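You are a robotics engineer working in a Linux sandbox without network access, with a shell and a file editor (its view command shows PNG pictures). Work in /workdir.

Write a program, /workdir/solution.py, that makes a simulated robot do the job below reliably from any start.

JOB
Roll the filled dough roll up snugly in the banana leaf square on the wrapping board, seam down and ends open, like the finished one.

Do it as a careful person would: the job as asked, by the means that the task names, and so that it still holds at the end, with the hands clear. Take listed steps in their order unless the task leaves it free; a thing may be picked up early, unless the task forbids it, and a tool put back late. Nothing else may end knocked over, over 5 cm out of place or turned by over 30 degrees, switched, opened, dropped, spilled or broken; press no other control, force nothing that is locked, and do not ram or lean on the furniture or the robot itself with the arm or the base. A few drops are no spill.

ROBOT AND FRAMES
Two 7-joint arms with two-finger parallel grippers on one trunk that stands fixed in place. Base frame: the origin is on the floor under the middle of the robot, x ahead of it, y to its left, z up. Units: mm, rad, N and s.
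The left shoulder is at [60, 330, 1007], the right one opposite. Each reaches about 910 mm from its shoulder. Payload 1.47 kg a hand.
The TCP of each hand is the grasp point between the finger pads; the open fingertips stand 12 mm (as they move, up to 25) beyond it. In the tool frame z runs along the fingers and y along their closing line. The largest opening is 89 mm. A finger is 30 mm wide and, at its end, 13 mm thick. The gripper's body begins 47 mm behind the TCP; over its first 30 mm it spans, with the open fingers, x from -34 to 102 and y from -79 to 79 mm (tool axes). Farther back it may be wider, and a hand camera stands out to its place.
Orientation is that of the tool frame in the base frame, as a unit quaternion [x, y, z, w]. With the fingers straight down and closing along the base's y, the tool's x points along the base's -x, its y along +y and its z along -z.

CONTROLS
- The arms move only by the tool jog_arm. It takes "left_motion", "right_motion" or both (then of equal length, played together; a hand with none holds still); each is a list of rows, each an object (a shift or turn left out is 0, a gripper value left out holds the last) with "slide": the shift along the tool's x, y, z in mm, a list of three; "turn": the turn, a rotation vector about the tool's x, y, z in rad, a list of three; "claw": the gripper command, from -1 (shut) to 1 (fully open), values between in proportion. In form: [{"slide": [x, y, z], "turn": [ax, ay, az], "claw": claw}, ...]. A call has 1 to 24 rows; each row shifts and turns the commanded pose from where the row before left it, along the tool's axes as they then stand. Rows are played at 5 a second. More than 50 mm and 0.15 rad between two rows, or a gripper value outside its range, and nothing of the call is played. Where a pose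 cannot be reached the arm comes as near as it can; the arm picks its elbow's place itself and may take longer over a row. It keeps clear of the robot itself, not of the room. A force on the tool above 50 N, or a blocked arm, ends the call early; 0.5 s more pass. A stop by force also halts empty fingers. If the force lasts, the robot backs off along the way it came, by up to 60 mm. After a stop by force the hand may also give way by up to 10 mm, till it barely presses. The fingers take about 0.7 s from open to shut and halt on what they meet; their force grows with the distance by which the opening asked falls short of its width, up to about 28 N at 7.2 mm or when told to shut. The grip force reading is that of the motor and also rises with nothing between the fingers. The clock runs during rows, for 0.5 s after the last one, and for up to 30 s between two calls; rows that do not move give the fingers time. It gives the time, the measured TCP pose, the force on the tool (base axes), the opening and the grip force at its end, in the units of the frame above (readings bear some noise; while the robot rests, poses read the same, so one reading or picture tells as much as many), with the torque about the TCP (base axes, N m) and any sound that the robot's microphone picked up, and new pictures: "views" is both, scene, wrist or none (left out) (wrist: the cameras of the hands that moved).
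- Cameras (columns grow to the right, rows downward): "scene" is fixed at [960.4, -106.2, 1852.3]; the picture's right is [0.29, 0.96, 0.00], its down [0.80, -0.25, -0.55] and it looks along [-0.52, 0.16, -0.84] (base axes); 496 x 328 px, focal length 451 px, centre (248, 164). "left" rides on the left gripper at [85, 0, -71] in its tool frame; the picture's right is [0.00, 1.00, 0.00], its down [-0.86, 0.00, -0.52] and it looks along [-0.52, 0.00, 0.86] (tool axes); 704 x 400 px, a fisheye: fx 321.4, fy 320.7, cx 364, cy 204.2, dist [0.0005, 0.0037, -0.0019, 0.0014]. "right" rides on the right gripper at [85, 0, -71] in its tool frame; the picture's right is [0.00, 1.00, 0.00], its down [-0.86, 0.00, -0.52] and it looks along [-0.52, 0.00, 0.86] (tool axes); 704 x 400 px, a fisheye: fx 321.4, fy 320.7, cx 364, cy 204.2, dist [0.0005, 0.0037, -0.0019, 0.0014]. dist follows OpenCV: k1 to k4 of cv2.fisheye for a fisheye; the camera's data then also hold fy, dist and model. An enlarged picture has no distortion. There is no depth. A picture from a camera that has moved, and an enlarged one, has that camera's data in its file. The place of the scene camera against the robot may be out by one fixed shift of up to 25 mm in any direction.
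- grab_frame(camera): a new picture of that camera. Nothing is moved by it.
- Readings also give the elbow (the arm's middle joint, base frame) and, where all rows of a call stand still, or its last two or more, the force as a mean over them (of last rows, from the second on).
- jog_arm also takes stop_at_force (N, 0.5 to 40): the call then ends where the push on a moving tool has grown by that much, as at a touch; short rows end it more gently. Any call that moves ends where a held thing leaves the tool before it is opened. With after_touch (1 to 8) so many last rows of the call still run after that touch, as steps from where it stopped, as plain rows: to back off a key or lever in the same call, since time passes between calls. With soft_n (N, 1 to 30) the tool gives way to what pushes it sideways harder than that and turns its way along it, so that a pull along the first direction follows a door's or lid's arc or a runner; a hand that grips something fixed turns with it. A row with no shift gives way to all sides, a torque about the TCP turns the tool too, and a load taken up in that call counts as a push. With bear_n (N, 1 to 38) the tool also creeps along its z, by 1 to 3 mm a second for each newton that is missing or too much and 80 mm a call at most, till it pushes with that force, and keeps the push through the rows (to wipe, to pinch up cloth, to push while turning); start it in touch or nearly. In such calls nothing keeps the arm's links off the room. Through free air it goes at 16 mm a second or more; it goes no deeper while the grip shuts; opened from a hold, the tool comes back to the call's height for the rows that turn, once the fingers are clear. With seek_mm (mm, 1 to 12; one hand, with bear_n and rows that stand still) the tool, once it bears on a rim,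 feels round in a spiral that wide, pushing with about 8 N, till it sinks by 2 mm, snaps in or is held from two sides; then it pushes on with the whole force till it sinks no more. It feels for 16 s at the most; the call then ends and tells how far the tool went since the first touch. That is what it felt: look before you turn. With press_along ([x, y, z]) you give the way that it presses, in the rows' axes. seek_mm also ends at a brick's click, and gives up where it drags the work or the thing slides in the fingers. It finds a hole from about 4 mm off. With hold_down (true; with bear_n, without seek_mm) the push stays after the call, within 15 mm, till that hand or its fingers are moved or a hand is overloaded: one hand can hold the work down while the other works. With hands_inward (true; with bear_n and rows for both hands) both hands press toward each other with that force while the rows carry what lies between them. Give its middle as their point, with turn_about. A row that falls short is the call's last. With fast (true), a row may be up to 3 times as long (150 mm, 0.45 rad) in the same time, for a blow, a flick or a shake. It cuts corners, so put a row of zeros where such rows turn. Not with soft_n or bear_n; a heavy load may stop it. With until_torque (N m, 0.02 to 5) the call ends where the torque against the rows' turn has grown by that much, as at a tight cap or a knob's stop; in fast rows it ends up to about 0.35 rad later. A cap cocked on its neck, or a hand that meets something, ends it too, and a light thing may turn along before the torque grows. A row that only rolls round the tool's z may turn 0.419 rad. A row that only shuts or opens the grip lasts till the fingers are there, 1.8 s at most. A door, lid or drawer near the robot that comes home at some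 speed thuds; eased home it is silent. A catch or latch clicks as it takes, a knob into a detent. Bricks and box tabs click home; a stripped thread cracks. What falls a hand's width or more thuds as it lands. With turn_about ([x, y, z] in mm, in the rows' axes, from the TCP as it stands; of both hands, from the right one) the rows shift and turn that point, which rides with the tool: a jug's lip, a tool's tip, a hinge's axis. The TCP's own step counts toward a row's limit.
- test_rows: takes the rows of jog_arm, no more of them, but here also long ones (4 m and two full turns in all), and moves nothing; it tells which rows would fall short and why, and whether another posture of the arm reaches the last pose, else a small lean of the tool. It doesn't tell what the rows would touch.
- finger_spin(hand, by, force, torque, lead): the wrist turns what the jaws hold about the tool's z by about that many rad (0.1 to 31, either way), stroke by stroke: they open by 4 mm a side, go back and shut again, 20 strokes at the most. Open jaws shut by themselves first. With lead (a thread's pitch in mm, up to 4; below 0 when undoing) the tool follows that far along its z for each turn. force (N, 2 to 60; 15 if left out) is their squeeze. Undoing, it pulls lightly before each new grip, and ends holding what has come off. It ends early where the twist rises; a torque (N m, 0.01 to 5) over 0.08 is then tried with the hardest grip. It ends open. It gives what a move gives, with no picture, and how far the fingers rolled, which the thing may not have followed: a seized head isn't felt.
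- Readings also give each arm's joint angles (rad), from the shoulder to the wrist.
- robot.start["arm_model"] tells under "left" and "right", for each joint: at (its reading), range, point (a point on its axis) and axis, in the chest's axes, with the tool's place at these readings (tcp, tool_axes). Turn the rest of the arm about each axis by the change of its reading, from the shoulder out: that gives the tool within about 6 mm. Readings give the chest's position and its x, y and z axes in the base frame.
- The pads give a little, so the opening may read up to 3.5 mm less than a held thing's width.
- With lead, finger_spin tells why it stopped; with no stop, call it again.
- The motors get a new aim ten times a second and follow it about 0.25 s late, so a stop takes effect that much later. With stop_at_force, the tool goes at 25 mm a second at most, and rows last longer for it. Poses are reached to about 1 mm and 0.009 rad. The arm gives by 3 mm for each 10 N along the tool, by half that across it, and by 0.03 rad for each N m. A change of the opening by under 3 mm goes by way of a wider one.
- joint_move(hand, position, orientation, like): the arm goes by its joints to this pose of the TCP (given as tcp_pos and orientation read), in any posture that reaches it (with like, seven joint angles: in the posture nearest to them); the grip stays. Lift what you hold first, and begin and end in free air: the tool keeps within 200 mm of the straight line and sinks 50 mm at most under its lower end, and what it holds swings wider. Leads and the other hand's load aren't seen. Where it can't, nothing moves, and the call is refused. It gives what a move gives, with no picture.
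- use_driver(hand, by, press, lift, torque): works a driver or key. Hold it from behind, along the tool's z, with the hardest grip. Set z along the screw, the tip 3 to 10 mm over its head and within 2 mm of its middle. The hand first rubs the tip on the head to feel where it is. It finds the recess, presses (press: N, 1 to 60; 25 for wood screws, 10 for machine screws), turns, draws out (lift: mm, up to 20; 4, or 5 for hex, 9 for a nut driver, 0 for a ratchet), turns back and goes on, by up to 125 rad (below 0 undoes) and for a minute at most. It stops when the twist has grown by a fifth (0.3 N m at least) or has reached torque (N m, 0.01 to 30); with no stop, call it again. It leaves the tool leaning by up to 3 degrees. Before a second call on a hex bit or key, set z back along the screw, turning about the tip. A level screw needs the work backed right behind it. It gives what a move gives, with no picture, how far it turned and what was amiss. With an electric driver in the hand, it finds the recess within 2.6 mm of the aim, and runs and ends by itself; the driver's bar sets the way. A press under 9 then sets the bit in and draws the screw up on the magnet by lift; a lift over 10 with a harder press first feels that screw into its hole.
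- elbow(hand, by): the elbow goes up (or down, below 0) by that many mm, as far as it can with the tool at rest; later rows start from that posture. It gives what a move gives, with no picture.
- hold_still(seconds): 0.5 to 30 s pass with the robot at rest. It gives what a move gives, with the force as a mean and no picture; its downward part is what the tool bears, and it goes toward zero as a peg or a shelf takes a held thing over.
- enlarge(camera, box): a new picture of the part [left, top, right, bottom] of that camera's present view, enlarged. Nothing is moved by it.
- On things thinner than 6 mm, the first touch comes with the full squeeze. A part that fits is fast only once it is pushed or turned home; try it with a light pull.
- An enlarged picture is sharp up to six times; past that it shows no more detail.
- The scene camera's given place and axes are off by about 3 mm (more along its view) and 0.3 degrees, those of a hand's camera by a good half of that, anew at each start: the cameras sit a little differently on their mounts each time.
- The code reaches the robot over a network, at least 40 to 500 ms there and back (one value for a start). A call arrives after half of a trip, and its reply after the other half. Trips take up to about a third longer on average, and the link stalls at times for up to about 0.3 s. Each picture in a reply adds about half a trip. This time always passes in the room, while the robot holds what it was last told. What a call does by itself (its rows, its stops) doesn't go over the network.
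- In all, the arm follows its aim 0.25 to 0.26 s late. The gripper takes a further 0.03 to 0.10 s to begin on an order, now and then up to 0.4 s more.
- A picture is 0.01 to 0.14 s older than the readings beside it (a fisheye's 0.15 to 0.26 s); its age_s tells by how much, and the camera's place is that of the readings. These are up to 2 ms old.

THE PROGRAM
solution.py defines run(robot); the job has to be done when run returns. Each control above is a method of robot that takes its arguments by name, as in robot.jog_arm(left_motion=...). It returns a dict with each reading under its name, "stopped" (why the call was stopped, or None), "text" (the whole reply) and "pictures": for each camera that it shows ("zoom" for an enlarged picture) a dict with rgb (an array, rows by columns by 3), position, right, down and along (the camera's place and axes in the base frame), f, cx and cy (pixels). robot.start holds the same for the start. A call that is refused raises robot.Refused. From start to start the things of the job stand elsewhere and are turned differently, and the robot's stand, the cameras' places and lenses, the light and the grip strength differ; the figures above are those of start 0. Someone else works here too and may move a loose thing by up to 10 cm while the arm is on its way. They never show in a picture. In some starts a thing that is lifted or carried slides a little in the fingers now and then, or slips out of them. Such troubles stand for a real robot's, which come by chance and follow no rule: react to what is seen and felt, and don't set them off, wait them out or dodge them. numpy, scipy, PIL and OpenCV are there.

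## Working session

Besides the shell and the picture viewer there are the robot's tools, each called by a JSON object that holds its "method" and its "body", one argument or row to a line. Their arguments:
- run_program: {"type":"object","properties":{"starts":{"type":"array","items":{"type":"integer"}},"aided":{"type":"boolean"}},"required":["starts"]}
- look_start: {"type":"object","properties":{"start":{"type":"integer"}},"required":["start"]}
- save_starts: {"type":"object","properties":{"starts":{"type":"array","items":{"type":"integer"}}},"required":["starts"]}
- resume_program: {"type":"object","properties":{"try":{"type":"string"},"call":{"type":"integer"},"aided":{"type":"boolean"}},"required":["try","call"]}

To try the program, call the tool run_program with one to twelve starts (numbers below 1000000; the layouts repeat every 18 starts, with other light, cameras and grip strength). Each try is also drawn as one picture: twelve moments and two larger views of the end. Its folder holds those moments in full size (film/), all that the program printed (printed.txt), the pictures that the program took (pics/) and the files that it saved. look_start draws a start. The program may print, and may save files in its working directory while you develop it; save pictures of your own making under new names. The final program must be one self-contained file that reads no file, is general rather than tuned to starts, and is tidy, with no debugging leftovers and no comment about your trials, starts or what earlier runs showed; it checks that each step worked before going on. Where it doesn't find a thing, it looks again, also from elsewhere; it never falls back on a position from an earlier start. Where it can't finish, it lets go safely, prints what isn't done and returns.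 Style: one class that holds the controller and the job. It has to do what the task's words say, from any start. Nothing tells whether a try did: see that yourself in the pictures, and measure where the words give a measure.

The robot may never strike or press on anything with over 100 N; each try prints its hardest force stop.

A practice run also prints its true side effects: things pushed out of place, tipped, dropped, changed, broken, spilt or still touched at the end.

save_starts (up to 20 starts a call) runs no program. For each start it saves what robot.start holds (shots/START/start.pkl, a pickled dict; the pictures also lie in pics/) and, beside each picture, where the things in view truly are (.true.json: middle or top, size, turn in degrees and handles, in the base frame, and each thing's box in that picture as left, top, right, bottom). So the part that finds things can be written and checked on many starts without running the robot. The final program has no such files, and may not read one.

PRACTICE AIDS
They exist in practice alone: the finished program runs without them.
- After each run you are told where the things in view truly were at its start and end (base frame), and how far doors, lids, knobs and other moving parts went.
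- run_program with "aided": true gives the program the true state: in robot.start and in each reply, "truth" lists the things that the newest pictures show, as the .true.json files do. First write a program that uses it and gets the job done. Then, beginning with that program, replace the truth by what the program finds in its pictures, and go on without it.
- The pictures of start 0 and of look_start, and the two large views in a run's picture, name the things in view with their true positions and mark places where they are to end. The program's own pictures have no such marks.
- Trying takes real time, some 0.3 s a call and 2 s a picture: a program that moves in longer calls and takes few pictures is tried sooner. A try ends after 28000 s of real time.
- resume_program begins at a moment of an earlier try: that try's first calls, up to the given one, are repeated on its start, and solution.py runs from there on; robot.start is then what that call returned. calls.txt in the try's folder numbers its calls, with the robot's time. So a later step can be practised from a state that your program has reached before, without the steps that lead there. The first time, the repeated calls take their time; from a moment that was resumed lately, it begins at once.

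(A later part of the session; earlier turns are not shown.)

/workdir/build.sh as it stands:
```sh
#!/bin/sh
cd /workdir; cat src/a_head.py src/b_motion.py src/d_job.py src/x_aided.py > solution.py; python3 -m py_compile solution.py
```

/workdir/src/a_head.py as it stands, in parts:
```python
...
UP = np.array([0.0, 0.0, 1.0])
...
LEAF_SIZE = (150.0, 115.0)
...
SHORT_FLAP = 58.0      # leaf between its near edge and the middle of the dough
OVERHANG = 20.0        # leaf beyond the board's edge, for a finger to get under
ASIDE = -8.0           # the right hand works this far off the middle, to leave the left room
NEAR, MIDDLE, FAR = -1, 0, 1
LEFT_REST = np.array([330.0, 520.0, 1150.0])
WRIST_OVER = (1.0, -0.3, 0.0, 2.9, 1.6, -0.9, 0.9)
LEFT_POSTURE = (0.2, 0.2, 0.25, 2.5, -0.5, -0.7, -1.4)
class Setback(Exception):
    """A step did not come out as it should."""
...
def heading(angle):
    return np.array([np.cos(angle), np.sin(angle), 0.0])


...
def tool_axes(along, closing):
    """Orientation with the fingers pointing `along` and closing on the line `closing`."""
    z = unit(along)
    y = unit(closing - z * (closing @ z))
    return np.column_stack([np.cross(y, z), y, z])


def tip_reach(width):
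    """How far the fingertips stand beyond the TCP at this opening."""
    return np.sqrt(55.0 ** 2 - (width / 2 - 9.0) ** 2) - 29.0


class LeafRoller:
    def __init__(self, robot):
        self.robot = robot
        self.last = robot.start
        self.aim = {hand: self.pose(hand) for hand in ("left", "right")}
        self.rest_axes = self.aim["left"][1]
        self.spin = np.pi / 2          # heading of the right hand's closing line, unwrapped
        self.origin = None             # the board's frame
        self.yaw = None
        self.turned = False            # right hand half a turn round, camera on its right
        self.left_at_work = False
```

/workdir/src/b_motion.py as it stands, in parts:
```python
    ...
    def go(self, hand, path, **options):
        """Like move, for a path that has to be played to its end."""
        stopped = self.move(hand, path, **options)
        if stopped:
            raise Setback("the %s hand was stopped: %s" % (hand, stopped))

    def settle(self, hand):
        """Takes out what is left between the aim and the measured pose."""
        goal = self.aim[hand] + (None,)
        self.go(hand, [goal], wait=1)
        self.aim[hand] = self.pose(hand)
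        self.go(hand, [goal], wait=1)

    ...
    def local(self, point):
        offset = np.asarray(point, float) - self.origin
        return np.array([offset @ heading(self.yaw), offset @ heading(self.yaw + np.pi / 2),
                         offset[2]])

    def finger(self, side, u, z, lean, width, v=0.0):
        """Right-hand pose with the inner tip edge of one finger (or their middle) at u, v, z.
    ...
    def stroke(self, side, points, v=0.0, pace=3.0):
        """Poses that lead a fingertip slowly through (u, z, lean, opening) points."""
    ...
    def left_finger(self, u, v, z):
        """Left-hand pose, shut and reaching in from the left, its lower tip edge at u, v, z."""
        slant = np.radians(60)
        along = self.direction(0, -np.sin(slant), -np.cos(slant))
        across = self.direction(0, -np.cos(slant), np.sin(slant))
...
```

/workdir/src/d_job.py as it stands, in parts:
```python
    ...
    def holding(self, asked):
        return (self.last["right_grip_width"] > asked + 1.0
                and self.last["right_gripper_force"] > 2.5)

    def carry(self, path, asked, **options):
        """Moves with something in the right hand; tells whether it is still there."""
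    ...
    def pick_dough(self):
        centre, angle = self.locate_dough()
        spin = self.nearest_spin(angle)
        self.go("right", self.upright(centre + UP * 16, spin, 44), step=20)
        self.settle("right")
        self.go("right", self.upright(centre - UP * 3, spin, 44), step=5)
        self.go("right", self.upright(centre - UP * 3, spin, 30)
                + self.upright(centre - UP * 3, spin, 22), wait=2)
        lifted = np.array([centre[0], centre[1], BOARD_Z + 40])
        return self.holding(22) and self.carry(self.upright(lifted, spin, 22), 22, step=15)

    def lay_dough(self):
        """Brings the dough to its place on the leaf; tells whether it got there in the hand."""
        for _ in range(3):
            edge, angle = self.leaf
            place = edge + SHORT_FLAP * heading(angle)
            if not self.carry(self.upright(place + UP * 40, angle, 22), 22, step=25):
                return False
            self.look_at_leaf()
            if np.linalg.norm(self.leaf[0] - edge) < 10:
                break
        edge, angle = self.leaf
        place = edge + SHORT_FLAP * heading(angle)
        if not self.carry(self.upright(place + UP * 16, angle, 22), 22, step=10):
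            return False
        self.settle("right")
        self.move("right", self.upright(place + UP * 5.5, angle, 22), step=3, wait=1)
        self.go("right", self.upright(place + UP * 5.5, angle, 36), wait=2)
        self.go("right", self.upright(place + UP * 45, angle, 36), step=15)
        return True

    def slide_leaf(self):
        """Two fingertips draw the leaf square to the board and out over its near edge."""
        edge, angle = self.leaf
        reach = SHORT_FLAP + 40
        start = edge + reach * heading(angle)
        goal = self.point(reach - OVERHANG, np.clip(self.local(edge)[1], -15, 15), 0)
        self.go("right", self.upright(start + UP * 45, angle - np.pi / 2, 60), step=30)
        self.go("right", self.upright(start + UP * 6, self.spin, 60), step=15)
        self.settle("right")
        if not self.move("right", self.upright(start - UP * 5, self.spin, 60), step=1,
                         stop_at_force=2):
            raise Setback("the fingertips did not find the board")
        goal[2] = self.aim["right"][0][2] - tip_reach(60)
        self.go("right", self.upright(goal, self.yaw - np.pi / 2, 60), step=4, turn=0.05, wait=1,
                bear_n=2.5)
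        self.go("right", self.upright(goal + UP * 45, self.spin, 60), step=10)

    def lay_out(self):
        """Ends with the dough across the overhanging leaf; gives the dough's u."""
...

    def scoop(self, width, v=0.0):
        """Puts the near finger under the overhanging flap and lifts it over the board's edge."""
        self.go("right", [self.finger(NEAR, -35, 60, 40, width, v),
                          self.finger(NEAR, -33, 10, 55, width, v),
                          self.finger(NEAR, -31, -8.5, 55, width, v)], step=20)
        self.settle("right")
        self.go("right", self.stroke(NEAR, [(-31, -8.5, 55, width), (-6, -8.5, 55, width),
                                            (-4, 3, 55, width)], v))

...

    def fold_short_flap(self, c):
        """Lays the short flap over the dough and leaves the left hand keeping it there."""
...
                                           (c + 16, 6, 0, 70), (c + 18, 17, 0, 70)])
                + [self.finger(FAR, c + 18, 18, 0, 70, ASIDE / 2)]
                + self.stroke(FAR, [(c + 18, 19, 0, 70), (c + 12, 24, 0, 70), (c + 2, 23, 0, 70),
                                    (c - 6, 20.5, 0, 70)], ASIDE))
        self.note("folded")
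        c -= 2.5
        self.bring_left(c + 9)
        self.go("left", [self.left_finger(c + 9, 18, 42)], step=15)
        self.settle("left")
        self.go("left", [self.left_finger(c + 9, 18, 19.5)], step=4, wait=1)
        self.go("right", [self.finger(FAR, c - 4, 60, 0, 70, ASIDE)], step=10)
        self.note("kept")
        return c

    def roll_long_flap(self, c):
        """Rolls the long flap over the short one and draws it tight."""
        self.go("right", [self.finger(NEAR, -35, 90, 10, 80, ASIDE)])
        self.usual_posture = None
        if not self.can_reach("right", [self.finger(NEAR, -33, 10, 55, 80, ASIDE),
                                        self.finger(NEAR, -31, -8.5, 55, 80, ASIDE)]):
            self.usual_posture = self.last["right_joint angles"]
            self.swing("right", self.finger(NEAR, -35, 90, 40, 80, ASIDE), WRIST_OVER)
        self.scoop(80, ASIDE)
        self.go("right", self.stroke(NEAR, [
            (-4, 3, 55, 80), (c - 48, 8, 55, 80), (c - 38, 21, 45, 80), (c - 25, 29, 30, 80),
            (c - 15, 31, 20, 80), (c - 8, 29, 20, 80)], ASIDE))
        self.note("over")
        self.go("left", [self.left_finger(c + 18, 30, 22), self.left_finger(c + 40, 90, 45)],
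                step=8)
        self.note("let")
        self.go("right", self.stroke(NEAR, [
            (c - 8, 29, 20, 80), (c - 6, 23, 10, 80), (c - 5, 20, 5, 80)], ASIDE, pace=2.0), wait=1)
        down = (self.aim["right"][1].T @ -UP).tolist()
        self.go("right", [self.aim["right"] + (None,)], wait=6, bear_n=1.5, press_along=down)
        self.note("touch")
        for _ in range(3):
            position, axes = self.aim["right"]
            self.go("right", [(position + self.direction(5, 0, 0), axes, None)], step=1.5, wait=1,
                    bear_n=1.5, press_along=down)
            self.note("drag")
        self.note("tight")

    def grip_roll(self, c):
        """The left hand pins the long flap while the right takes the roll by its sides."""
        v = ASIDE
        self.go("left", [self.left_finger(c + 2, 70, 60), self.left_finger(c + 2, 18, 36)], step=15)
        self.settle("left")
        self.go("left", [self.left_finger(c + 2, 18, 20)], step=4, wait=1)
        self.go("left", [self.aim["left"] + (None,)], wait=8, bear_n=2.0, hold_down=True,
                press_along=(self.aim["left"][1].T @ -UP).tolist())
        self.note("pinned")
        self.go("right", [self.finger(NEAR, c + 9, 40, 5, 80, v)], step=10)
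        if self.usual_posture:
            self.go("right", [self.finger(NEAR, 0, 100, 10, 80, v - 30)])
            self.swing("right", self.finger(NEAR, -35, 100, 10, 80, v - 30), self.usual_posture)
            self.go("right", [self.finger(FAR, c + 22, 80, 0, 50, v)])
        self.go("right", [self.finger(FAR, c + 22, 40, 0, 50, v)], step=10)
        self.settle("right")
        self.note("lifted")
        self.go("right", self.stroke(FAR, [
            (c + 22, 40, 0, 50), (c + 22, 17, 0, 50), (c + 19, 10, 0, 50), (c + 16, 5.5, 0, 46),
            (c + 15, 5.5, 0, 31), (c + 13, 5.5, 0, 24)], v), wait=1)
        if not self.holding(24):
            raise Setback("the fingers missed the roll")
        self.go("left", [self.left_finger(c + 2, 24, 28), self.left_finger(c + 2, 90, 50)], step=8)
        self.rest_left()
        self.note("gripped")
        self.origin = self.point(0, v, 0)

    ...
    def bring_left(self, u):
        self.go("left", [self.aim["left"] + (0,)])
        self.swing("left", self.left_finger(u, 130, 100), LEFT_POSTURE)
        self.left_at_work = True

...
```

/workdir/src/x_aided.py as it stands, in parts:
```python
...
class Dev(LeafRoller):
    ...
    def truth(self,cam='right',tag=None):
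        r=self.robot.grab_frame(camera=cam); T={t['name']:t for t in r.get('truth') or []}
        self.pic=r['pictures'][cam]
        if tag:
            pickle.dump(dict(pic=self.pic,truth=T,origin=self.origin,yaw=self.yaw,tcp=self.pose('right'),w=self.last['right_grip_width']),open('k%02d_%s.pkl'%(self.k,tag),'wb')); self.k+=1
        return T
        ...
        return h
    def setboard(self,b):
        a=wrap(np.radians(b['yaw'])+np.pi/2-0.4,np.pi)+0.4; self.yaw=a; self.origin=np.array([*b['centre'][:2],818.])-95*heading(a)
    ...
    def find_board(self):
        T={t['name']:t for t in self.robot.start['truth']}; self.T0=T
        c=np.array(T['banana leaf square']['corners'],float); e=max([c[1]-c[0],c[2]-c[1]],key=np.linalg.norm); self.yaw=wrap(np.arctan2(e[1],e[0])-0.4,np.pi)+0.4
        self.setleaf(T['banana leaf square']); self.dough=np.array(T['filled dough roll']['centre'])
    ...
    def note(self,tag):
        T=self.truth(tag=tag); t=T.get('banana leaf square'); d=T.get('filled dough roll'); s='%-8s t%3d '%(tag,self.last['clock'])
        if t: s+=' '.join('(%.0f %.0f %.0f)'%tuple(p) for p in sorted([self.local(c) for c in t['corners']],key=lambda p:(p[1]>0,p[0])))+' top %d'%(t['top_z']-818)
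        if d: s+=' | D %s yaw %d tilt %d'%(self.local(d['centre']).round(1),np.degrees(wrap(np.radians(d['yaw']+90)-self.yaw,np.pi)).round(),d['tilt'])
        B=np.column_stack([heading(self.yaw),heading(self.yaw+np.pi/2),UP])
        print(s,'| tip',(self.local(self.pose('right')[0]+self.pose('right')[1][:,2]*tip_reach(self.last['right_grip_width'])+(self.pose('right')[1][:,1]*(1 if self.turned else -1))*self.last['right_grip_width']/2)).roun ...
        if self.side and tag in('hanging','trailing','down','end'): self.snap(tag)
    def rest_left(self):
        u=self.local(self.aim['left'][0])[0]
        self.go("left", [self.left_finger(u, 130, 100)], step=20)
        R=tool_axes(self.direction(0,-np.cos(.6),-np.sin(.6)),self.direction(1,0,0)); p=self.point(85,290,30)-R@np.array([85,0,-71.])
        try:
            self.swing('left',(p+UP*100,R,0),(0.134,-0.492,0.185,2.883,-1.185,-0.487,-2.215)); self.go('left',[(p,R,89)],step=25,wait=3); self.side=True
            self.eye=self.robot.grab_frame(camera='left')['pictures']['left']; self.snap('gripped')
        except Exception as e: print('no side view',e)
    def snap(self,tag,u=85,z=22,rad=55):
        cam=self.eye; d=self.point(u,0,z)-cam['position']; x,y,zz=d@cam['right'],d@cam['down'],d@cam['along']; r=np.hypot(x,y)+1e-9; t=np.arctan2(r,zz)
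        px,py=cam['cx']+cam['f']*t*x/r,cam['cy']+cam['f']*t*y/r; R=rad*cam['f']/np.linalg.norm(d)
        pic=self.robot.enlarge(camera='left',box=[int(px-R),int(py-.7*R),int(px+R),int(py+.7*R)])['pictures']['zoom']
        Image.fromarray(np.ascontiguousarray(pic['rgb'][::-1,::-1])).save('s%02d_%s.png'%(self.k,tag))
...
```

View /workdir/m.png

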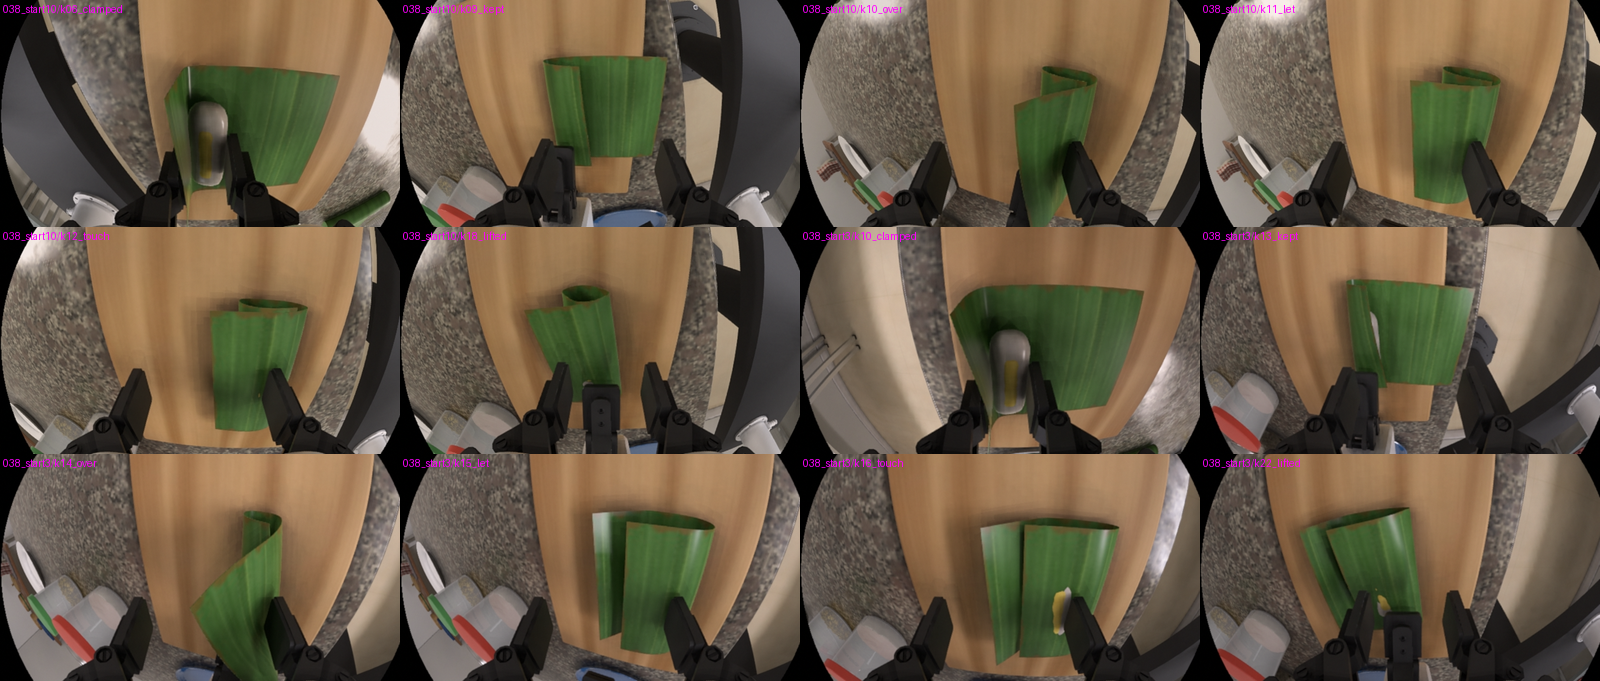

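```bash
cd /workdir; python3 - <<'E'
p='src/d_job.py'; s=open(p).read()
old=s[s.index('    def fold_short_flap'):s.index('        self.go("right", [self.finger(NEAR, -35, 90, 10')]
new='''    def fold_short_flap(self, c):
        """Lays the short flap over the dough and leaves the left hand keeping it there."""
        self.go("right", self.stroke(FAR, [(c + 11, 4.5, 0, 22), (c + 15, 5, 0, 40),
                                           (c + 17, 6, 0, 70)]), wait=1)
        self.note("opened")
        c = self.dough_u()
        self.go("right", self.stroke(FAR, [(c + 18, 6, 0, 70), (c + 19, 17, 0, 70)])
                + [self.finger(FAR, c + 19, 18, 0, 70, ASIDE / 2)]
                + self.stroke(FAR, [(c + 19, 19, 0, 70), (c + 13, 24, 0, 70), (c + 3, 23, 0, 70),
                                    (c - 5, 20.5, 0, 70)], ASIDE))
        self.note("folded")
        self.bring_left(c + 10)
        self.go("left", [self.left_finger(c + 10, 18, 42)], step=15)
        self.settle("left")
        self.go("left", [self.left_finger(c + 10, 18, 19.5)], step=4, wait=1)
        self.go("right", [self.finger(FAR, c - 4, 60, 0, 70, ASIDE)], step=10)
        self.note("kept")
        return c

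    def roll_long_flap(self, c):
        """Rolls the long flap over the short one and draws it tight."""
'''
s=s.replace(old,new)
old=s[s.index('        self.scoop(80, ASIDE)'):s.index('        self.note("tight")')]
new='''        self.scoop(80, ASIDE)
        self.go("right", self.stroke(NEAR, [
            (-4, 3, 55, 80), (c - 48, 8, 55, 80), (c - 38, 21, 45, 80), (c - 25, 28, 30, 80),
            (c - 14, 27, 20, 80), (c - 9, 25, 20, 80)], ASIDE))
        self.note("over")
        self.go("left", [self.left_finger(c + 14, 36, 19.5)], step=5)
        self.note("half")
        self.go("right", self.stroke(NEAR, [(c - 9, 25, 20, 80), (c - 2, 23, 15, 80)], ASIDE))
        self.note("on")
        self.go("left", [self.left_finger(c + 20, 62, 26), self.left_finger(c + 25, 95, 50)],
                step=8)
        self.note("let")
        self.go("right", self.stroke(NEAR, [
            (c - 2, 23, 15, 80), (c + 5, 21, 10, 80), (c + 12, 20, 5, 80)], ASIDE, pace=2.0), wait=1)
        self.note("wiped")
        self.go("right", self.stroke(NEAR, [
            (c + 12, 20, 5, 80), (c + 18, 18.5, 0, 80), (c + 22, 15, 0, 80)], ASIDE, pace=2.0), wait=1)
'''
s=s.replace(old,new)
s=s.replace('wait=8, bear_n=2.0, hold_down','wait=8, bear_n=1.0, hold_down')
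s=s.replace('self.finger(NEAR, c + 9, 40, 5, 80, v)','self.finger(NEAR, c + 22, 40, 0, 80, v)')
s=s.replace('c + 2, 70, 60','c, 70, 60').replace('left_finger(c + 2, 18,','left_finger(c, 18,').replace('c + 2, 24, 28','c, 24, 28').replace('c + 2, 90, 50','c, 90, 50')
open(p,'w').write(s)
p='src/x_aided.py'; s=open(p).read()
s=s.replace("    def setboard(","    def dough_u(self): return self.local(self.T['filled dough roll']['centre'])[0]\n    def setboard(")
s=s.replace("self.pic=r['pictures'][cam]","self.pic=r['pictures'][cam]; self.T=T")
s=s.replace("s+=' | D %s yaw %d tilt %d'","s+=' | D %s y%d t%d'")
s=s.replace("""'Fr',(B.T@self.last['right_ft_force']).round(1),'Fl',(B.T@self.last['left_ft_force']).round(1)""","""'Fz',self.last['right_ft_force'][2],self.last['left_ft_force'][2]""")
open(p,'w').write(s)
E
./build.sh
```

```text
(no output)
```

{"method": "run_program", "body": {
  "starts": [3,6],
  "aided": true
}}

```text
start 3: the program ran to its end; ended at 184 s after 116 calls; force stops 0; side effects: none; picture: runs/039_start3/film.png
truly, at the start (base frame, mm): banana leaf square middle [662.0, -61.0, 818.0]; filled dough roll middle [514.0, 119.0, 813.0], turned 112.0 degrees; blue saucer middle [489.0, 130.0, 808.0], turned 115.0 degrees; wrapping board middle [664.0, -59.0, 809.0], turned -44.0 degrees; starch tub lid middle [728.0, 163.0, 897.0], turned 135.0 degrees
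truly, at the end (base frame, mm): banana leaf square middle [658.0, -89.0, 829.0]; filled dough roll middle [663.0, -91.0, 827.0], turned 137.0 degrees; blue saucer middle [489.0, 130.0, 808.0], turned 115.0 degrees; wrapping board middle [669.0, -54.0, 809.0], turned -44.0 degrees; starch tub lid middle [728.0, 163.0, 897.0], turned 135.0 degrees; starch tub middle [728.0, 163.0, 850.0], turned 135.0 degrees; finished leaf roll middle [817.0, -237.0, 815.0], turned -53.0 degrees; white saucer middle [817.0, -237.0, 808.0], turned 135.0 degrees; bean tub lid middle [824.0, 279.0, 897.0], turned 135.0 degrees; bean tub middle [824.0, 279.0, 850.0], turned 135.0 degrees
 -0.1   0. ] 0.9 dough [39.1 -1.1  9. ] 2
clamped  t 64 (23 -56 31) (132 -56 0) (25 60 49) (133 58 0) top 50 | D [40.5 -0.   9. ] y0 t7 | tip [27.8  1.   5. ] w 25.2 Fz 2.2 -0.2
turned   t 76 (-18 -62 -1) (88 -61 49) (-19 54 -1) (89 54 25) top 50 | D [73.1  0.8  9. ] y0 t9 | tip [61.   0.4  5.4] w 25.2 Fz 2.8 0.2
opened   t 79 (-21 -60 -1) (93 -59 46) (-21 56 -1) (94 56 45) top 46 | D [69.5  1.6  9. ] y2 t2 | tip [19.8  1.1  3.7] w 69.6 Fz 0.0 0.2
folded   t 83 (-21 -60 -1) (83 -59 6) (-21 56 -1) (84 56 5) top 25 | D [69.5  1.6  9. ] y2 t3 | tip [-6.1 -6.7 19.1] w 69.6 Fz 0.2 0.1
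kept     t 97 (-21 -60 -1) (83 -59 7) (-21 56 -1) (85 55 2) top 32 | D [69.5  1.6  9. ] y2 t2 | tip [-4.6 -7.6 57.5] w 69.6 Fz -0.7 -0.4
over     t114 (54 -60 10) (93 -60 10) (51 56 7) (92 55 2) top 68 | D [76.6  1.5  9. ] y2 t2 | tip [61.6 -7.9 22.8] w 79.4 Fz -1.0 0.5
half     t116 (54 -60 10) (93 -60 10) (50 55 7) (92 55 2) top 64 | D [76.6  1.5  9. ] y2 t2 | tip [61.5 -8.  22.8] w 79.4 Fz 0.5 0.3
on       t118 (56 -60 4) (105 -57 48) (53 55 10) (92 55 2) top 68 | D [76.6  1.5  9. ] y2 t2 | tip [68.8 -8.6 20.1] w 79.4 Fz 0.1 -0.2
let      t121 (56 -60 5) (114 -57 15) (51 55 9) (109 57 8) top 22 | D [76.6  1.5  9. ] y2 t2 | tip [68.7 -8.4 19.8] w 79.4 Fz 0.8 0.2
wiped    t123 (59 -60 11) (123 -57 4) (58 56 15) (116 59 1) top 18 | D [76.6  1.5  8. ] y2 t2 | tip [82.5 -7.8 17.2] w 79.4 Fz -0.6 -0.4
tight    t126 (63 -59 15) (127 -55 0) (62 55 14) (119 59 0) top 22 | D [80.2  2.1  9. ] y2 t11 | tip [93.1 -7.4 15.8] w 79.9 Fz 4.2 -0.1
pinned   t135 (63 -59 16) (126 -55 1) (60 56 10) (121 59 0) top 20 | D [80.2  2.1  9. ] y2 t11 | tip [93.1 -7.1 15.7] w 79.9 Fz 3.6 1.9
lifted   t141 (52 -56 14) (112 -63 5) (66 58 12) (126 52 0) top 23 | D [77.3  2.2  8. ] y-7 t2 | tip [41.6 -7.6 41.5] w 49.8 Fz 0.3 0.6
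gripped  t154 (52 -55 8) (99 -63 0) (61 60 7) (122 49 0) top 27 | D [71.   5.8  9. ] y-2 t14 | tip [57.8 -7.5  6.8] w 26.5 Fz 0.8 -0.1
hanging  t170 (94 -67 32) (121 -65 48) (82 47 47) (115 49 43) top 53 | D [103.8 -12.9  39. ] y1 t38 | tip [94.  -0.6 29.9] w 25.9 Fz -0.6 -0.8
trailing t174 (84 -66 16) (114 -65 26) (77 47 33) (108 49 22) top 34 | D [ 95.3 -12.8  21. ] y1 t28 | tip [84.5 -0.4 13.7] w 25.9 Fz -0.2 1.4
down     t178 (56 -65 5) (92 -64 8) (59 49 10) (87 50 7) top 28 | D [ 71.3 -12.4   9. ] y0 t4 | tip [58.2  0.3  7.6] w 25.9 Fz 2.4 -0.7
end      t183 (56 -66 9) (91 -64 11) (55 49 15) (84 50 6) top 27 | D [ 71.3 -12.4   9. ] y1 t5 | tip [47.1  0.3 69.7] w 46.0 Fz -0.2 -0.4

start 6: the program ran to its end; ended at 224 s after 149 calls; force stops 0; side effects: none; picture: runs/039_start6/film.png
truly, at the start (base frame, mm): banana leaf square middle [628.0, -74.0, 818.0]; filled dough roll middle [356.0, 176.0, 808.0], turned -162.0 degrees; blue saucer middle [435.0, 74.0, 808.0], turned 135.0 degrees; wrapping board middle [630.0, -72.0, 809.0], turned -47.0 degrees; starch tub lid middle [693.0, 127.0, 897.0], turned 135.0 degrees; steel mixing bowl middle [615.0, 332.0, 845.0], turned 135.0 degrees; starch tub middle [693.0, 127.0, 850.0], turned 135.0 degrees; finished leaf roll middle [781.0, -272.0, 815.0], turned -53.0 degrees; white saucer middle [781.0, -272.0, 808.0], turned 135.0 degrees
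truly, at the end (base frame, mm): banana leaf square middle [622.0, -102.0, 830.0]; filled dough roll middle [625.0, -100.0, 827.0], turned -45.0 degrees; blue saucer middle [435.0, 74.0, 808.0], turned 135.0 degrees; wrapping board middle [630.0, -72.0, 809.0], turned -47.0 degrees; starch tub lid middle [693.0, 127.0, 897.0], turned 135.0 degrees; starch tub middle [693.0, 127.0, 850.0], turned 135.0 degrees; finished leaf roll middle [781.0, -272.0, 815.0], turned -53.0 degrees; white saucer middle [781.0, -272.0, 808.0], turned 135.0 degrees; steel mixing bowl middle [615.0, 332.0, 845.0], turned 135.0 degrees; bean tub lid middle [788.0, 244.0, 897.0], turned 135.0 degrees; bean tub middle [788.0, 244.0, 850.0], turned 135.0 degrees
 leaf [-18.7  -0.8   0. ] -0.0 dough [40.5  0.2  9. ] 0
clamped  t108 (23 -59 30) (130 -61 0) (24 56 48) (133 55 0) top 49 | D [40.5  0.   9. ] y0 t3 | tip [27.9 -0.4  5.1] w 25.6 Fz 2.7 -0.1
turned   t120 (-19 -57 -1) (87 -59 49) (-17 59 0) (90 56 24) top 49 | D [72.3  0.4  9. ] y0 t4 | tip [60.1  0.3  5.5] w 25.0 Fz 2.1 0.2
opened   t123 (-20 -56 -1) (95 -59 46) (-17 59 0) (93 55 49) top 49 | D [72.3  0.4  9. ] y0 t4 | tip [19.   1.   6.4] w 70.3 Fz -0.2 0.6
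folded   t126 (-20 -56 -1) (84 -59 5) (-17 59 0) (87 56 6) top 30 | D [71.6  1.1  9. ] y0 t3 | tip [-3.  -7.9 21.7] w 70.3 Fz 0.1 -0.1
kept     t140 (-20 -56 -1) (84 -59 5) (-17 59 0) (88 55 5) top 31 | D [72.3  0.4  9. ] y0 t4 | tip [-2.2 -7.5 60.3] w 70.3 Fz 0.2 0.1
over     t156 (55 -58 10) (91 -59 14) (50 57 17) (89 56 4) top 71 | D [72.3  0.4  9. ] y0 t4 | tip [63.1 -9.  24.5] w 80.3 Fz 1.2 -0.1
half     t157 (55 -58 10) (98 -52 62) (50 57 17) (89 56 5) top 67 | D [72.3  0.4  9. ] y0 t4 | tip [62.9 -8.9 24.3] w 80.3 Fz 0.4 -0.2
on       t159 (57 -58 4) (112 -52 51) (52 56 13) (89 56 4) top 69 | D [72.3  0.4  9. ] y1 t4 | tip [69.4 -9.  22.1] w 80.3 Fz -1.3 0.0
let      t162 (57 -58 5) (118 -53 11) (51 56 12) (108 62 7) top 24 | D [72.3  0.4  9. ] y1 t4 | tip [69.5 -8.9 22.2] w 80.3 Fz -0.5 -0.5
wiped    t165 (63 -63 15) (121 -49 4) (48 57 9) (104 65 5) top 19 | D [72.3  0.4  9. ] y1 t4 | tip [83.  -9.8 18.9] w 80.3 Fz 1.0 0.2
tight    t167 (63 -63 15) (121 -50 0) (50 57 12) (106 65 3) top 19 | D [72.3  0.4  9. ] y0 t4 | tip [92.3 -9.6 14.6] w 80.3 Fz 0.4 0.4
pinned   t176 (63 -63 17) (120 -50 0) (49 56 9) (107 64 3) top 20 | D [72.3  0.4  9. ] y0 t3 | tip [92.2 -9.5 14.7] w 80.3 Fz 0.5 1.7
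lifted   t181 (62 -62 19) (119 -50 2) (49 56 8) (107 64 3) top 22 | D [72.3  0.4  9. ] y0 t2 | tip [44.8 -8.3 40. ] w 50.3 Fz 0.0 0.7
gripped  t195 (62 -61 22) (105 -54 0) (53 57 8) (110 60 0) top 27 | D [73.8  0.5  9. ] y-1 t2 | tip [60.7 -9.   6.3] w 27.4 Fz 0.1 0.2
hanging  t210 (94 -74 13) (132 -61 51) (82 48 45) (107 50 46) top 57 | D [105.5 -10.2  40. ] y3 t28 | tip [96.2 -0.2 29.6] w 26.3 Fz -0.3 -0.6
trailing t213 (78 -75 0) (125 -61 29) (67 39 0) (100 50 28) top 37 | D [96.3 -9.9 22. ] y2 t21 | tip [86.1 -0.3 13.5] w 26.7 Fz -0.1 -0.4
down     t218 (44 -73 0) (102 -61 10) (35 40 8) (79 50 13) top 29 | D [72.2 -9.3 10. ] y0 t4 | tip [58.5  0.8  6.7] w 26.7 Fz 1.0 -0.4
end      t223 (46 -75 7) (104 -61 11) (30 39 0) (81 51 10) top 27 | D [72.2 -9.3  9. ] y2 t1 | tip [48.8  0.6 70.4] w 45.8 Fz -0.4 -0.4
```

```bash
cd /workdir; cat > sm2.py <<'E'
import glob,sys
from PIL import Image,ImageDraw
fs=sorted(glob.glob('/workdir/runs/'+sys.argv[1]+'/'+(sys.argv[2] if len(sys.argv)>2 else 's[0-9]*.png'))); cols=int(sys.argv[3]) if len(sys.argv)>3 else 5; w=1600//cols
ims=[]
for f in fs:
    i=Image.open(f).convert('RGB'); i=i.crop((0,int(i.height*.1),i.width,int(i.height*.8))); i=i.resize((w,int(i.height*w/i.width))); ImageDraw.Draw(i).text((3,3),f.split('runs/')[1][:-4],fill=(255,0,255)); ims.append(i)
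M=Image.new('RGB',(w*cols,ims[0].height*((len(ims)+cols-1)//cols)))
for k,i in enumerate(ims): M.paste(i,((k%cols)*w,(k//cols)*ims[0].height))
M.save('/workdir/m.png')
E
python3 sm2.py '039*'
```

```text
(no output)
```

View /workdir/m.png

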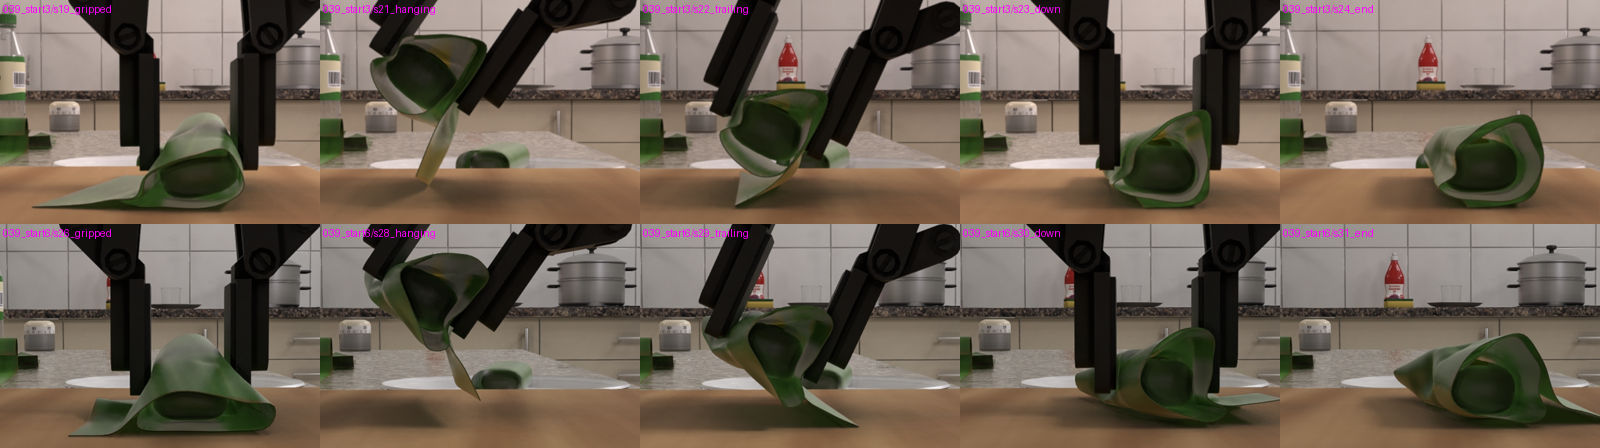

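```bash
cd /workdir; cat > src/b_motion.py <<'E'

    # ------------------------------------------------------------------ moving

    def pose(self, hand):
        return (np.array(self.last[hand + "_tcp_pos"], float),
                Rotation.from_quat(self.last[hand + "_orientation"]).as_matrix())

    def rows(self, hand, path, step, turn):
        """The rows that lead from the measured pose through (position, axes, opening) poses."""
        position, axes = self.pose(hand)
        rows = []
        for goal, goal_axes, width in path:
            twist = Rotation.from_matrix(axes.T @ goal_axes).as_rotvec()
            count = int(max(1, np.ceil(np.linalg.norm(goal - position) / step),
                            np.ceil(np.linalg.norm(twist) / turn)))
            for _ in range(count):
                row = {"slide": (axes.T @ (goal - position) / count).tolist(),
                       "turn": (twist / count).tolist()}
                if width is not None:
                    row["claw"] = float(np.clip(width / 44.5 - 1, -1, 1))
                rows.append(row)
                axes = axes @ Rotation.from_rotvec(twist / count).as_matrix()
            position, axes = goal, goal_axes
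        return rows

    def can_reach(self, hand, path):
        reply = self.robot.test_rows(**{hand + "_motion": self.rows(hand, path, 1000.0, 3.0)})
        return "would fall short" not in reply["text"]

    def move(self, hand, path, step=40.0, turn=0.14, wait=1, **options):
        """Goes through the poses; gives the reason of a stop, if there was one."""
        rows = self.rows(hand, path, step, turn) + [{"slide": [0, 0, 0]}] * wait
        for first in range(0, len(rows), 24):
            self.last = self.robot.jog_arm(**{hand + "_motion": rows[first:first + 24]}, **options)
            if self.last["stopped"]:
                return self.last["stopped"]
        if np.linalg.norm(self.pose(hand)[0] - path[-1][0]) > 12:
            return "out of reach"
        return None

    def go(self, hand, path, settle=False, **options):
        """Like move, for a path that has to be played to its end."""
        stopped = self.move(hand, path, **options)
        if settle and not stopped:
            stopped = self.move(hand, path[-1:])
        if stopped:
            raise Setback("the %s hand was stopped: %s" % (hand, stopped))

    def swing(self, hand, goal, posture):
        position, axes, _ = goal
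        self.last = self.robot.joint_move(
            hand=hand, position=position.tolist(), like=list(posture),
            orientation=Rotation.from_matrix(axes).as_quat().tolist())
        if self.last["stopped"]:
            raise Setback("the %s arm was stopped: %s" % (hand, self.last["stopped"]))

    def upright(self, tips, spin, width):
        """Right-hand path to fingers straight down, closing along the heading `spin`.

        The wrist can't turn round and round, so the way from the last heading is spelled out.
        """
        start = self.pose("right")[0]
        goal = tips + UP * tip_reach(width)
        count = int(abs(spin - self.spin) / 1.2) + 1
        path = [(start + (goal - start) * share,
                 tool_axes(-UP, heading(self.spin + (spin - self.spin) * share)), width)
                for share in np.linspace(0, 1, count + 1)[1:]]
        self.spin = spin
        return path

    # ------------------------------------------------------------------ the board's frame

    def direction(self, u, v, z):
        return u * heading(self.yaw) + v * heading(self.yaw + np.pi / 2) + z * UP

    def point(self, u, v, z):
        return self.origin + self.direction(u, v, z)

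    def local(self, point):
        offset = np.asarray(point, float) - self.origin
        return np.array([offset @ heading(self.yaw), offset @ heading(self.yaw + np.pi / 2),
                         offset[2]])

    def finger(self, side, u, z, lean, width, v=0.0):
        """Right-hand pose with the inner tip edge of one finger (or their middle) at u, v, z.

        The fingers close along u; a positive lean tilts the hand toward the robot, in degrees.
        """
        lean = np.radians(lean)
        along = self.direction(np.sin(lean), 0, -np.cos(lean))
        across = self.direction(np.cos(lean), 0, np.sin(lean))
        position = self.point(u, v, z) - side * across * width / 2 - along * tip_reach(width)
        return position, tool_axes(along, -across if self.turned else across), width

    def stroke(self, side, points, v=0.0, pace=3.0):
        """Poses that lead a fingertip slowly through (u, z, lean, opening) points."""
        points = np.array(points, float)
        path = []
        for start, goal in zip(points, points[1:]):
            du, dz, dlean, dwidth = np.abs(goal - start)
            count = int(np.ceil(max(np.hypot(du, dz), dlean / 1.5, dwidth / 2, 0.1) / pace))
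            path += [self.finger(side, *(start + (goal - start) * (i + 1) / count), v=v)
                     for i in range(count)]
        return path

    def trace(self, side, points, v=0.0, pace=3.0):
        """Plays a stroke piece by piece, each from the measured pose, so errors don't add up."""
        for piece in zip(points, points[1:]):
            self.go("right", self.stroke(side, piece, v, pace), wait=0)

    def left_finger(self, u, v, z):
        """Left-hand pose, shut and reaching in from the left, its lower tip edge at u, v, z."""
        slant = np.radians(60)
        along = self.direction(0, -np.sin(slant), -np.cos(slant))
        across = self.direction(0, -np.cos(slant), np.sin(slant))
        return self.point(u, v, z) + 7 * across - along * tip_reach(0), tool_axes(along, -across), 0
E
python3 - <<'E'
import re
p='/workdir/src/a_head.py'; s=open(p).read()
s=s.replace('''        self.aim = {hand: self.pose(hand) for hand in ("left", "right")}
        self.rest_axes = self.aim["left"][1]''','''        self.rest_axes = self.pose("left")[1]''')
open(p,'w').write(s)
p='/workdir/src/d_job.py'; s=open(p).read()
s=s[:s.index('    def scoop(')]
s=s.replace('''spin, 44), step=20)
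        self.settle("right")''','''spin, 44), step=20, settle=True)''')
s=s.replace('''22, step=10):
            return False
        self.settle("right")
''','''22, step=10):
            return False
''')
s=s.replace('''60), step=15)
        self.settle("right")''','''60), step=15, settle=True)''')
s=s.replace('self.aim["right"]','self.pose("right")')
s+='''    def scoop(self, width):
        """Puts the near finger under the overhanging flap and lifts it over the board's edge."""
        self.go("right", [self.finger(NEAR, -35, 60, 40, width),
                          self.finger(NEAR, -33, 10, 55, width)], step=20)
        self.go("right", [self.finger(NEAR, -31, -8.5, 55, width)], step=6, settle=True)
        self.trace(NEAR, [(-31, -8.5, 55, width), (-6, -8.5, 55, width), (-4, 7, 55, width)])

    def half_turn(self, u, z, width):
        """Path that turns the right hand round on the spot, one way or back."""
        self.turned = not self.turned
        return self.upright(self.point(u, 0, z), self.yaw - np.pi * self.turned, width)

    def raise_short_flap(self, c):
        """Holds the short flap against the dough and turns both; gives the dough's new u."""
        self.scoop(70)
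        self.trace(NEAR, [(-4, 7, 55, 70), (c - 33, 9, 55, 70), (c - 28, 8, 25, 60),
                          (c - 24, 5, 0, 46), (c - 13.5, 4.5, 0, 27), (c - 11, 4.5, 0, 22)])
        if not self.holding(22):
            raise Setback("the fingers missed the dough")
        self.note("clamped")
        goal = LEAF_SIZE[0] - SHORT_FLAP - OVERHANG
        held = (self.carry([self.finger(MIDDLE, c, 7, 0, 22),
                            self.finger(MIDDLE, goal - 20, 7, 0, 22)], 22, step=8)
                and self.carry(self.half_turn(goal - 20, 7, 22), 22)
                and self.carry([self.finger(MIDDLE, goal, 7, 0, 22)], 22, step=6))
        if not held:
            raise Setback("the dough slipped from the fingers")
        self.move("right", [self.finger(MIDDLE, goal, 5, 0, 22)])
        self.note("turned")
        return goal

    def fold_short_flap(self, c):
        """Lays the short flap over the dough and leaves the left hand keeping it there."""
        self.go("right", self.stroke(FAR, [(c + 11, 5, 0, 22), (c + 15, 5, 0, 40),
                                           (c + 17, 6, 0, 70)]))
        self.note("opened")
        c = self.dough_u()
        self.go("right", self.stroke(FAR, [(c + 18, 6, 0, 70), (c + 19, 17, 0, 70)])
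                + [self.finger(FAR, c + 19, 18, 0, 70, ASIDE / 2)])
        self.trace(FAR, [(c + 19, 19, 0, 70), (c + 13, 24, 0, 70), (c + 3, 23, 0, 70),
                         (c - 5, 20.5, 0, 70)], ASIDE)
        self.bring_left(c + 10)
        self.go("left", [self.left_finger(c + 10, 19, 42)], step=15, settle=True)
        self.go("left", [self.left_finger(c + 10, 19, 19.5)], step=4)
        self.go("right", [self.finger(FAR, c - 4, 60, 0, 70, ASIDE)], step=10)
        self.note("kept")
        return c

    def roll_long_flap(self, c):
        """Rolls the long flap over the short one, while the left hand gives way to it."""
        self.go("right", [self.finger(NEAR, -35, 90, 10, 80)])
        if not self.can_reach("right", [self.finger(NEAR, -33, 10, 55, 80),
                                        self.finger(NEAR, -31, -8.5, 55, 80)]):
            self.swing("right", self.finger(NEAR, -35, 90, 40, 80), WRIST_OVER)
        self.scoop(80)
        self.trace(NEAR, [(-4, 7, 55, 80), (c - 48, 9, 55, 80), (c - 38, 21, 45, 80),
                          (c - 25, 28, 30, 80), (c - 14, 27, 20, 80), (c - 11, 25, 20, 80)])
        self.note("over")
        self.go("left", [self.left_finger(c + 15, 40, 19.5)], step=5)
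        self.trace(NEAR, [(c - 11, 25, 20, 80), (c - 2, 23, 15, 80)])
        self.note("on")
        self.go("left", [self.left_finger(c + 20, 62, 26), self.left_finger(c + 25, 95, 50)],
                step=8)
        self.rest_left()
        self.note("let")

    def grip_roll(self, c):
        """The far finger takes the flap over and draws it tight; the roll ends in the jaws."""
        self.trace(NEAR, [(c - 2, 23, 15, 80), (c + 3, 21, 8, 80), (c + 3, 21, 8, 2)])
        self.note("shut")
        self.trace(FAR, [(c + 5, 21.3, 8, 2), (c + 5, 20.5, -5, 2), (c + 5, 20.5, -5, 40)])
        self.note("handed")
        self.trace(FAR, [(c + 5, 20.5, -5, 40), (c + 5, 22, 23, 40)])
        self.note("low")
        self.trace(NEAR, [(c - 31.8, 6.4, 23, 40), (c - 14.5, 6.5, 35, 27)], pace=2.0)
        self.note("squashed")
        self.trace(NEAR, [(c - 14.5, 6.5, 35, 27), (c - 14, 6, 30, 30), (c - 14, 6, 20, 33)], pace=2.0)
        self.note("wiped")
        self.trace(NEAR, [(c - 14, 6, 20, 33), (c - 14, 6, 9, 32), (c - 14, 6.5, 0, 31)], pace=2.0)
        self.note("round")
        self.trace(NEAR, [(c - 14, 6.5, 0, 31), (c - 12, 6.5, 0, 24)], pace=2.0)
        if not self.holding(24):
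            raise Setback("the fingers missed the roll")
        self.note("gripped")

    def set_on_seam(self, c):
        """Lifts the roll till its free end hangs, and lays it down on that end."""
        held = (self.carry([self.finger(MIDDLE, c + 1, 20, 0, 24),
                            self.finger(MIDDLE, c + 15, 42, 0, 24)], 24, step=6)
                and self.carry(self.half_turn(c + 15, 42, 24), 24)
                and self.carry([self.finger(NEAR, c + 25, 32, 55, 24)], 24, step=6, turn=0.1))
        if not held:
            raise Setback("the roll slipped from the fingers")
        self.note("hanging")
        self.trace(NEAR, [(c + 25, 32, 55, 24), (c + 25, 20, 55, 24), (c + 15, 13, 45, 24)])
        self.note("trailing")
        self.trace(NEAR, [(c + 15, 13, 45, 24), (c + 5, 10, 20, 24),
            (c - 2, 9, 0, 24), (c - 10, 8.5, 0, 24), (c - 12, 7, 0, 24)])
        self.note("down")
        self.go("right", [self.finger(MIDDLE, c, 7, 0, 30), self.finger(MIDDLE, c, 7, 0, 46)],
                wait=3)
        self.go("right", [self.finger(MIDDLE, c, 70, 0, 46)], step=8)
        self.note("end")

    def bring_left(self, u):
        self.go("left", [self.pose("left") + (0,)])
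        self.swing("left", self.left_finger(u, 130, 100), LEFT_POSTURE)
        self.left_at_work = True

    def rest_left(self):
        if self.left_at_work:
            u = self.local(self.pose("left")[0])[0]
            self.go("left", [self.left_finger(u, 130, 100)], step=20)
            self.swing("left", (LEFT_REST, self.rest_axes, 0), self.rest_posture)
            self.left_at_work = False

    def work(self):
        self.go("left", [(LEFT_REST, self.rest_axes, None)])
        self.rest_posture = self.last["left_joint angles"]
        self.find_board()
        c = self.lay_out()
        c = self.raise_short_flap(c)
        c = self.fold_short_flap(c)
        self.roll_long_flap(c)
        self.grip_roll(c)
        self.set_on_seam(c)
'''
open(p,'w').write(s)
p='/workdir/src/x_aided.py'; s=open(p).read()
s=s.replace("self.aim['left'][0]","self.pose('left')[0]").replace("; self.snap('gripped')","")
s=s.replace("if self.side and tag in('hanging','trailing','down','end'): self.snap(tag)","if self.side: self.snap(tag)")
open(p,'w').write(s)
E
./build.sh; grep -n "aim\|settle(" solution.py
```

```text
(no output)
```

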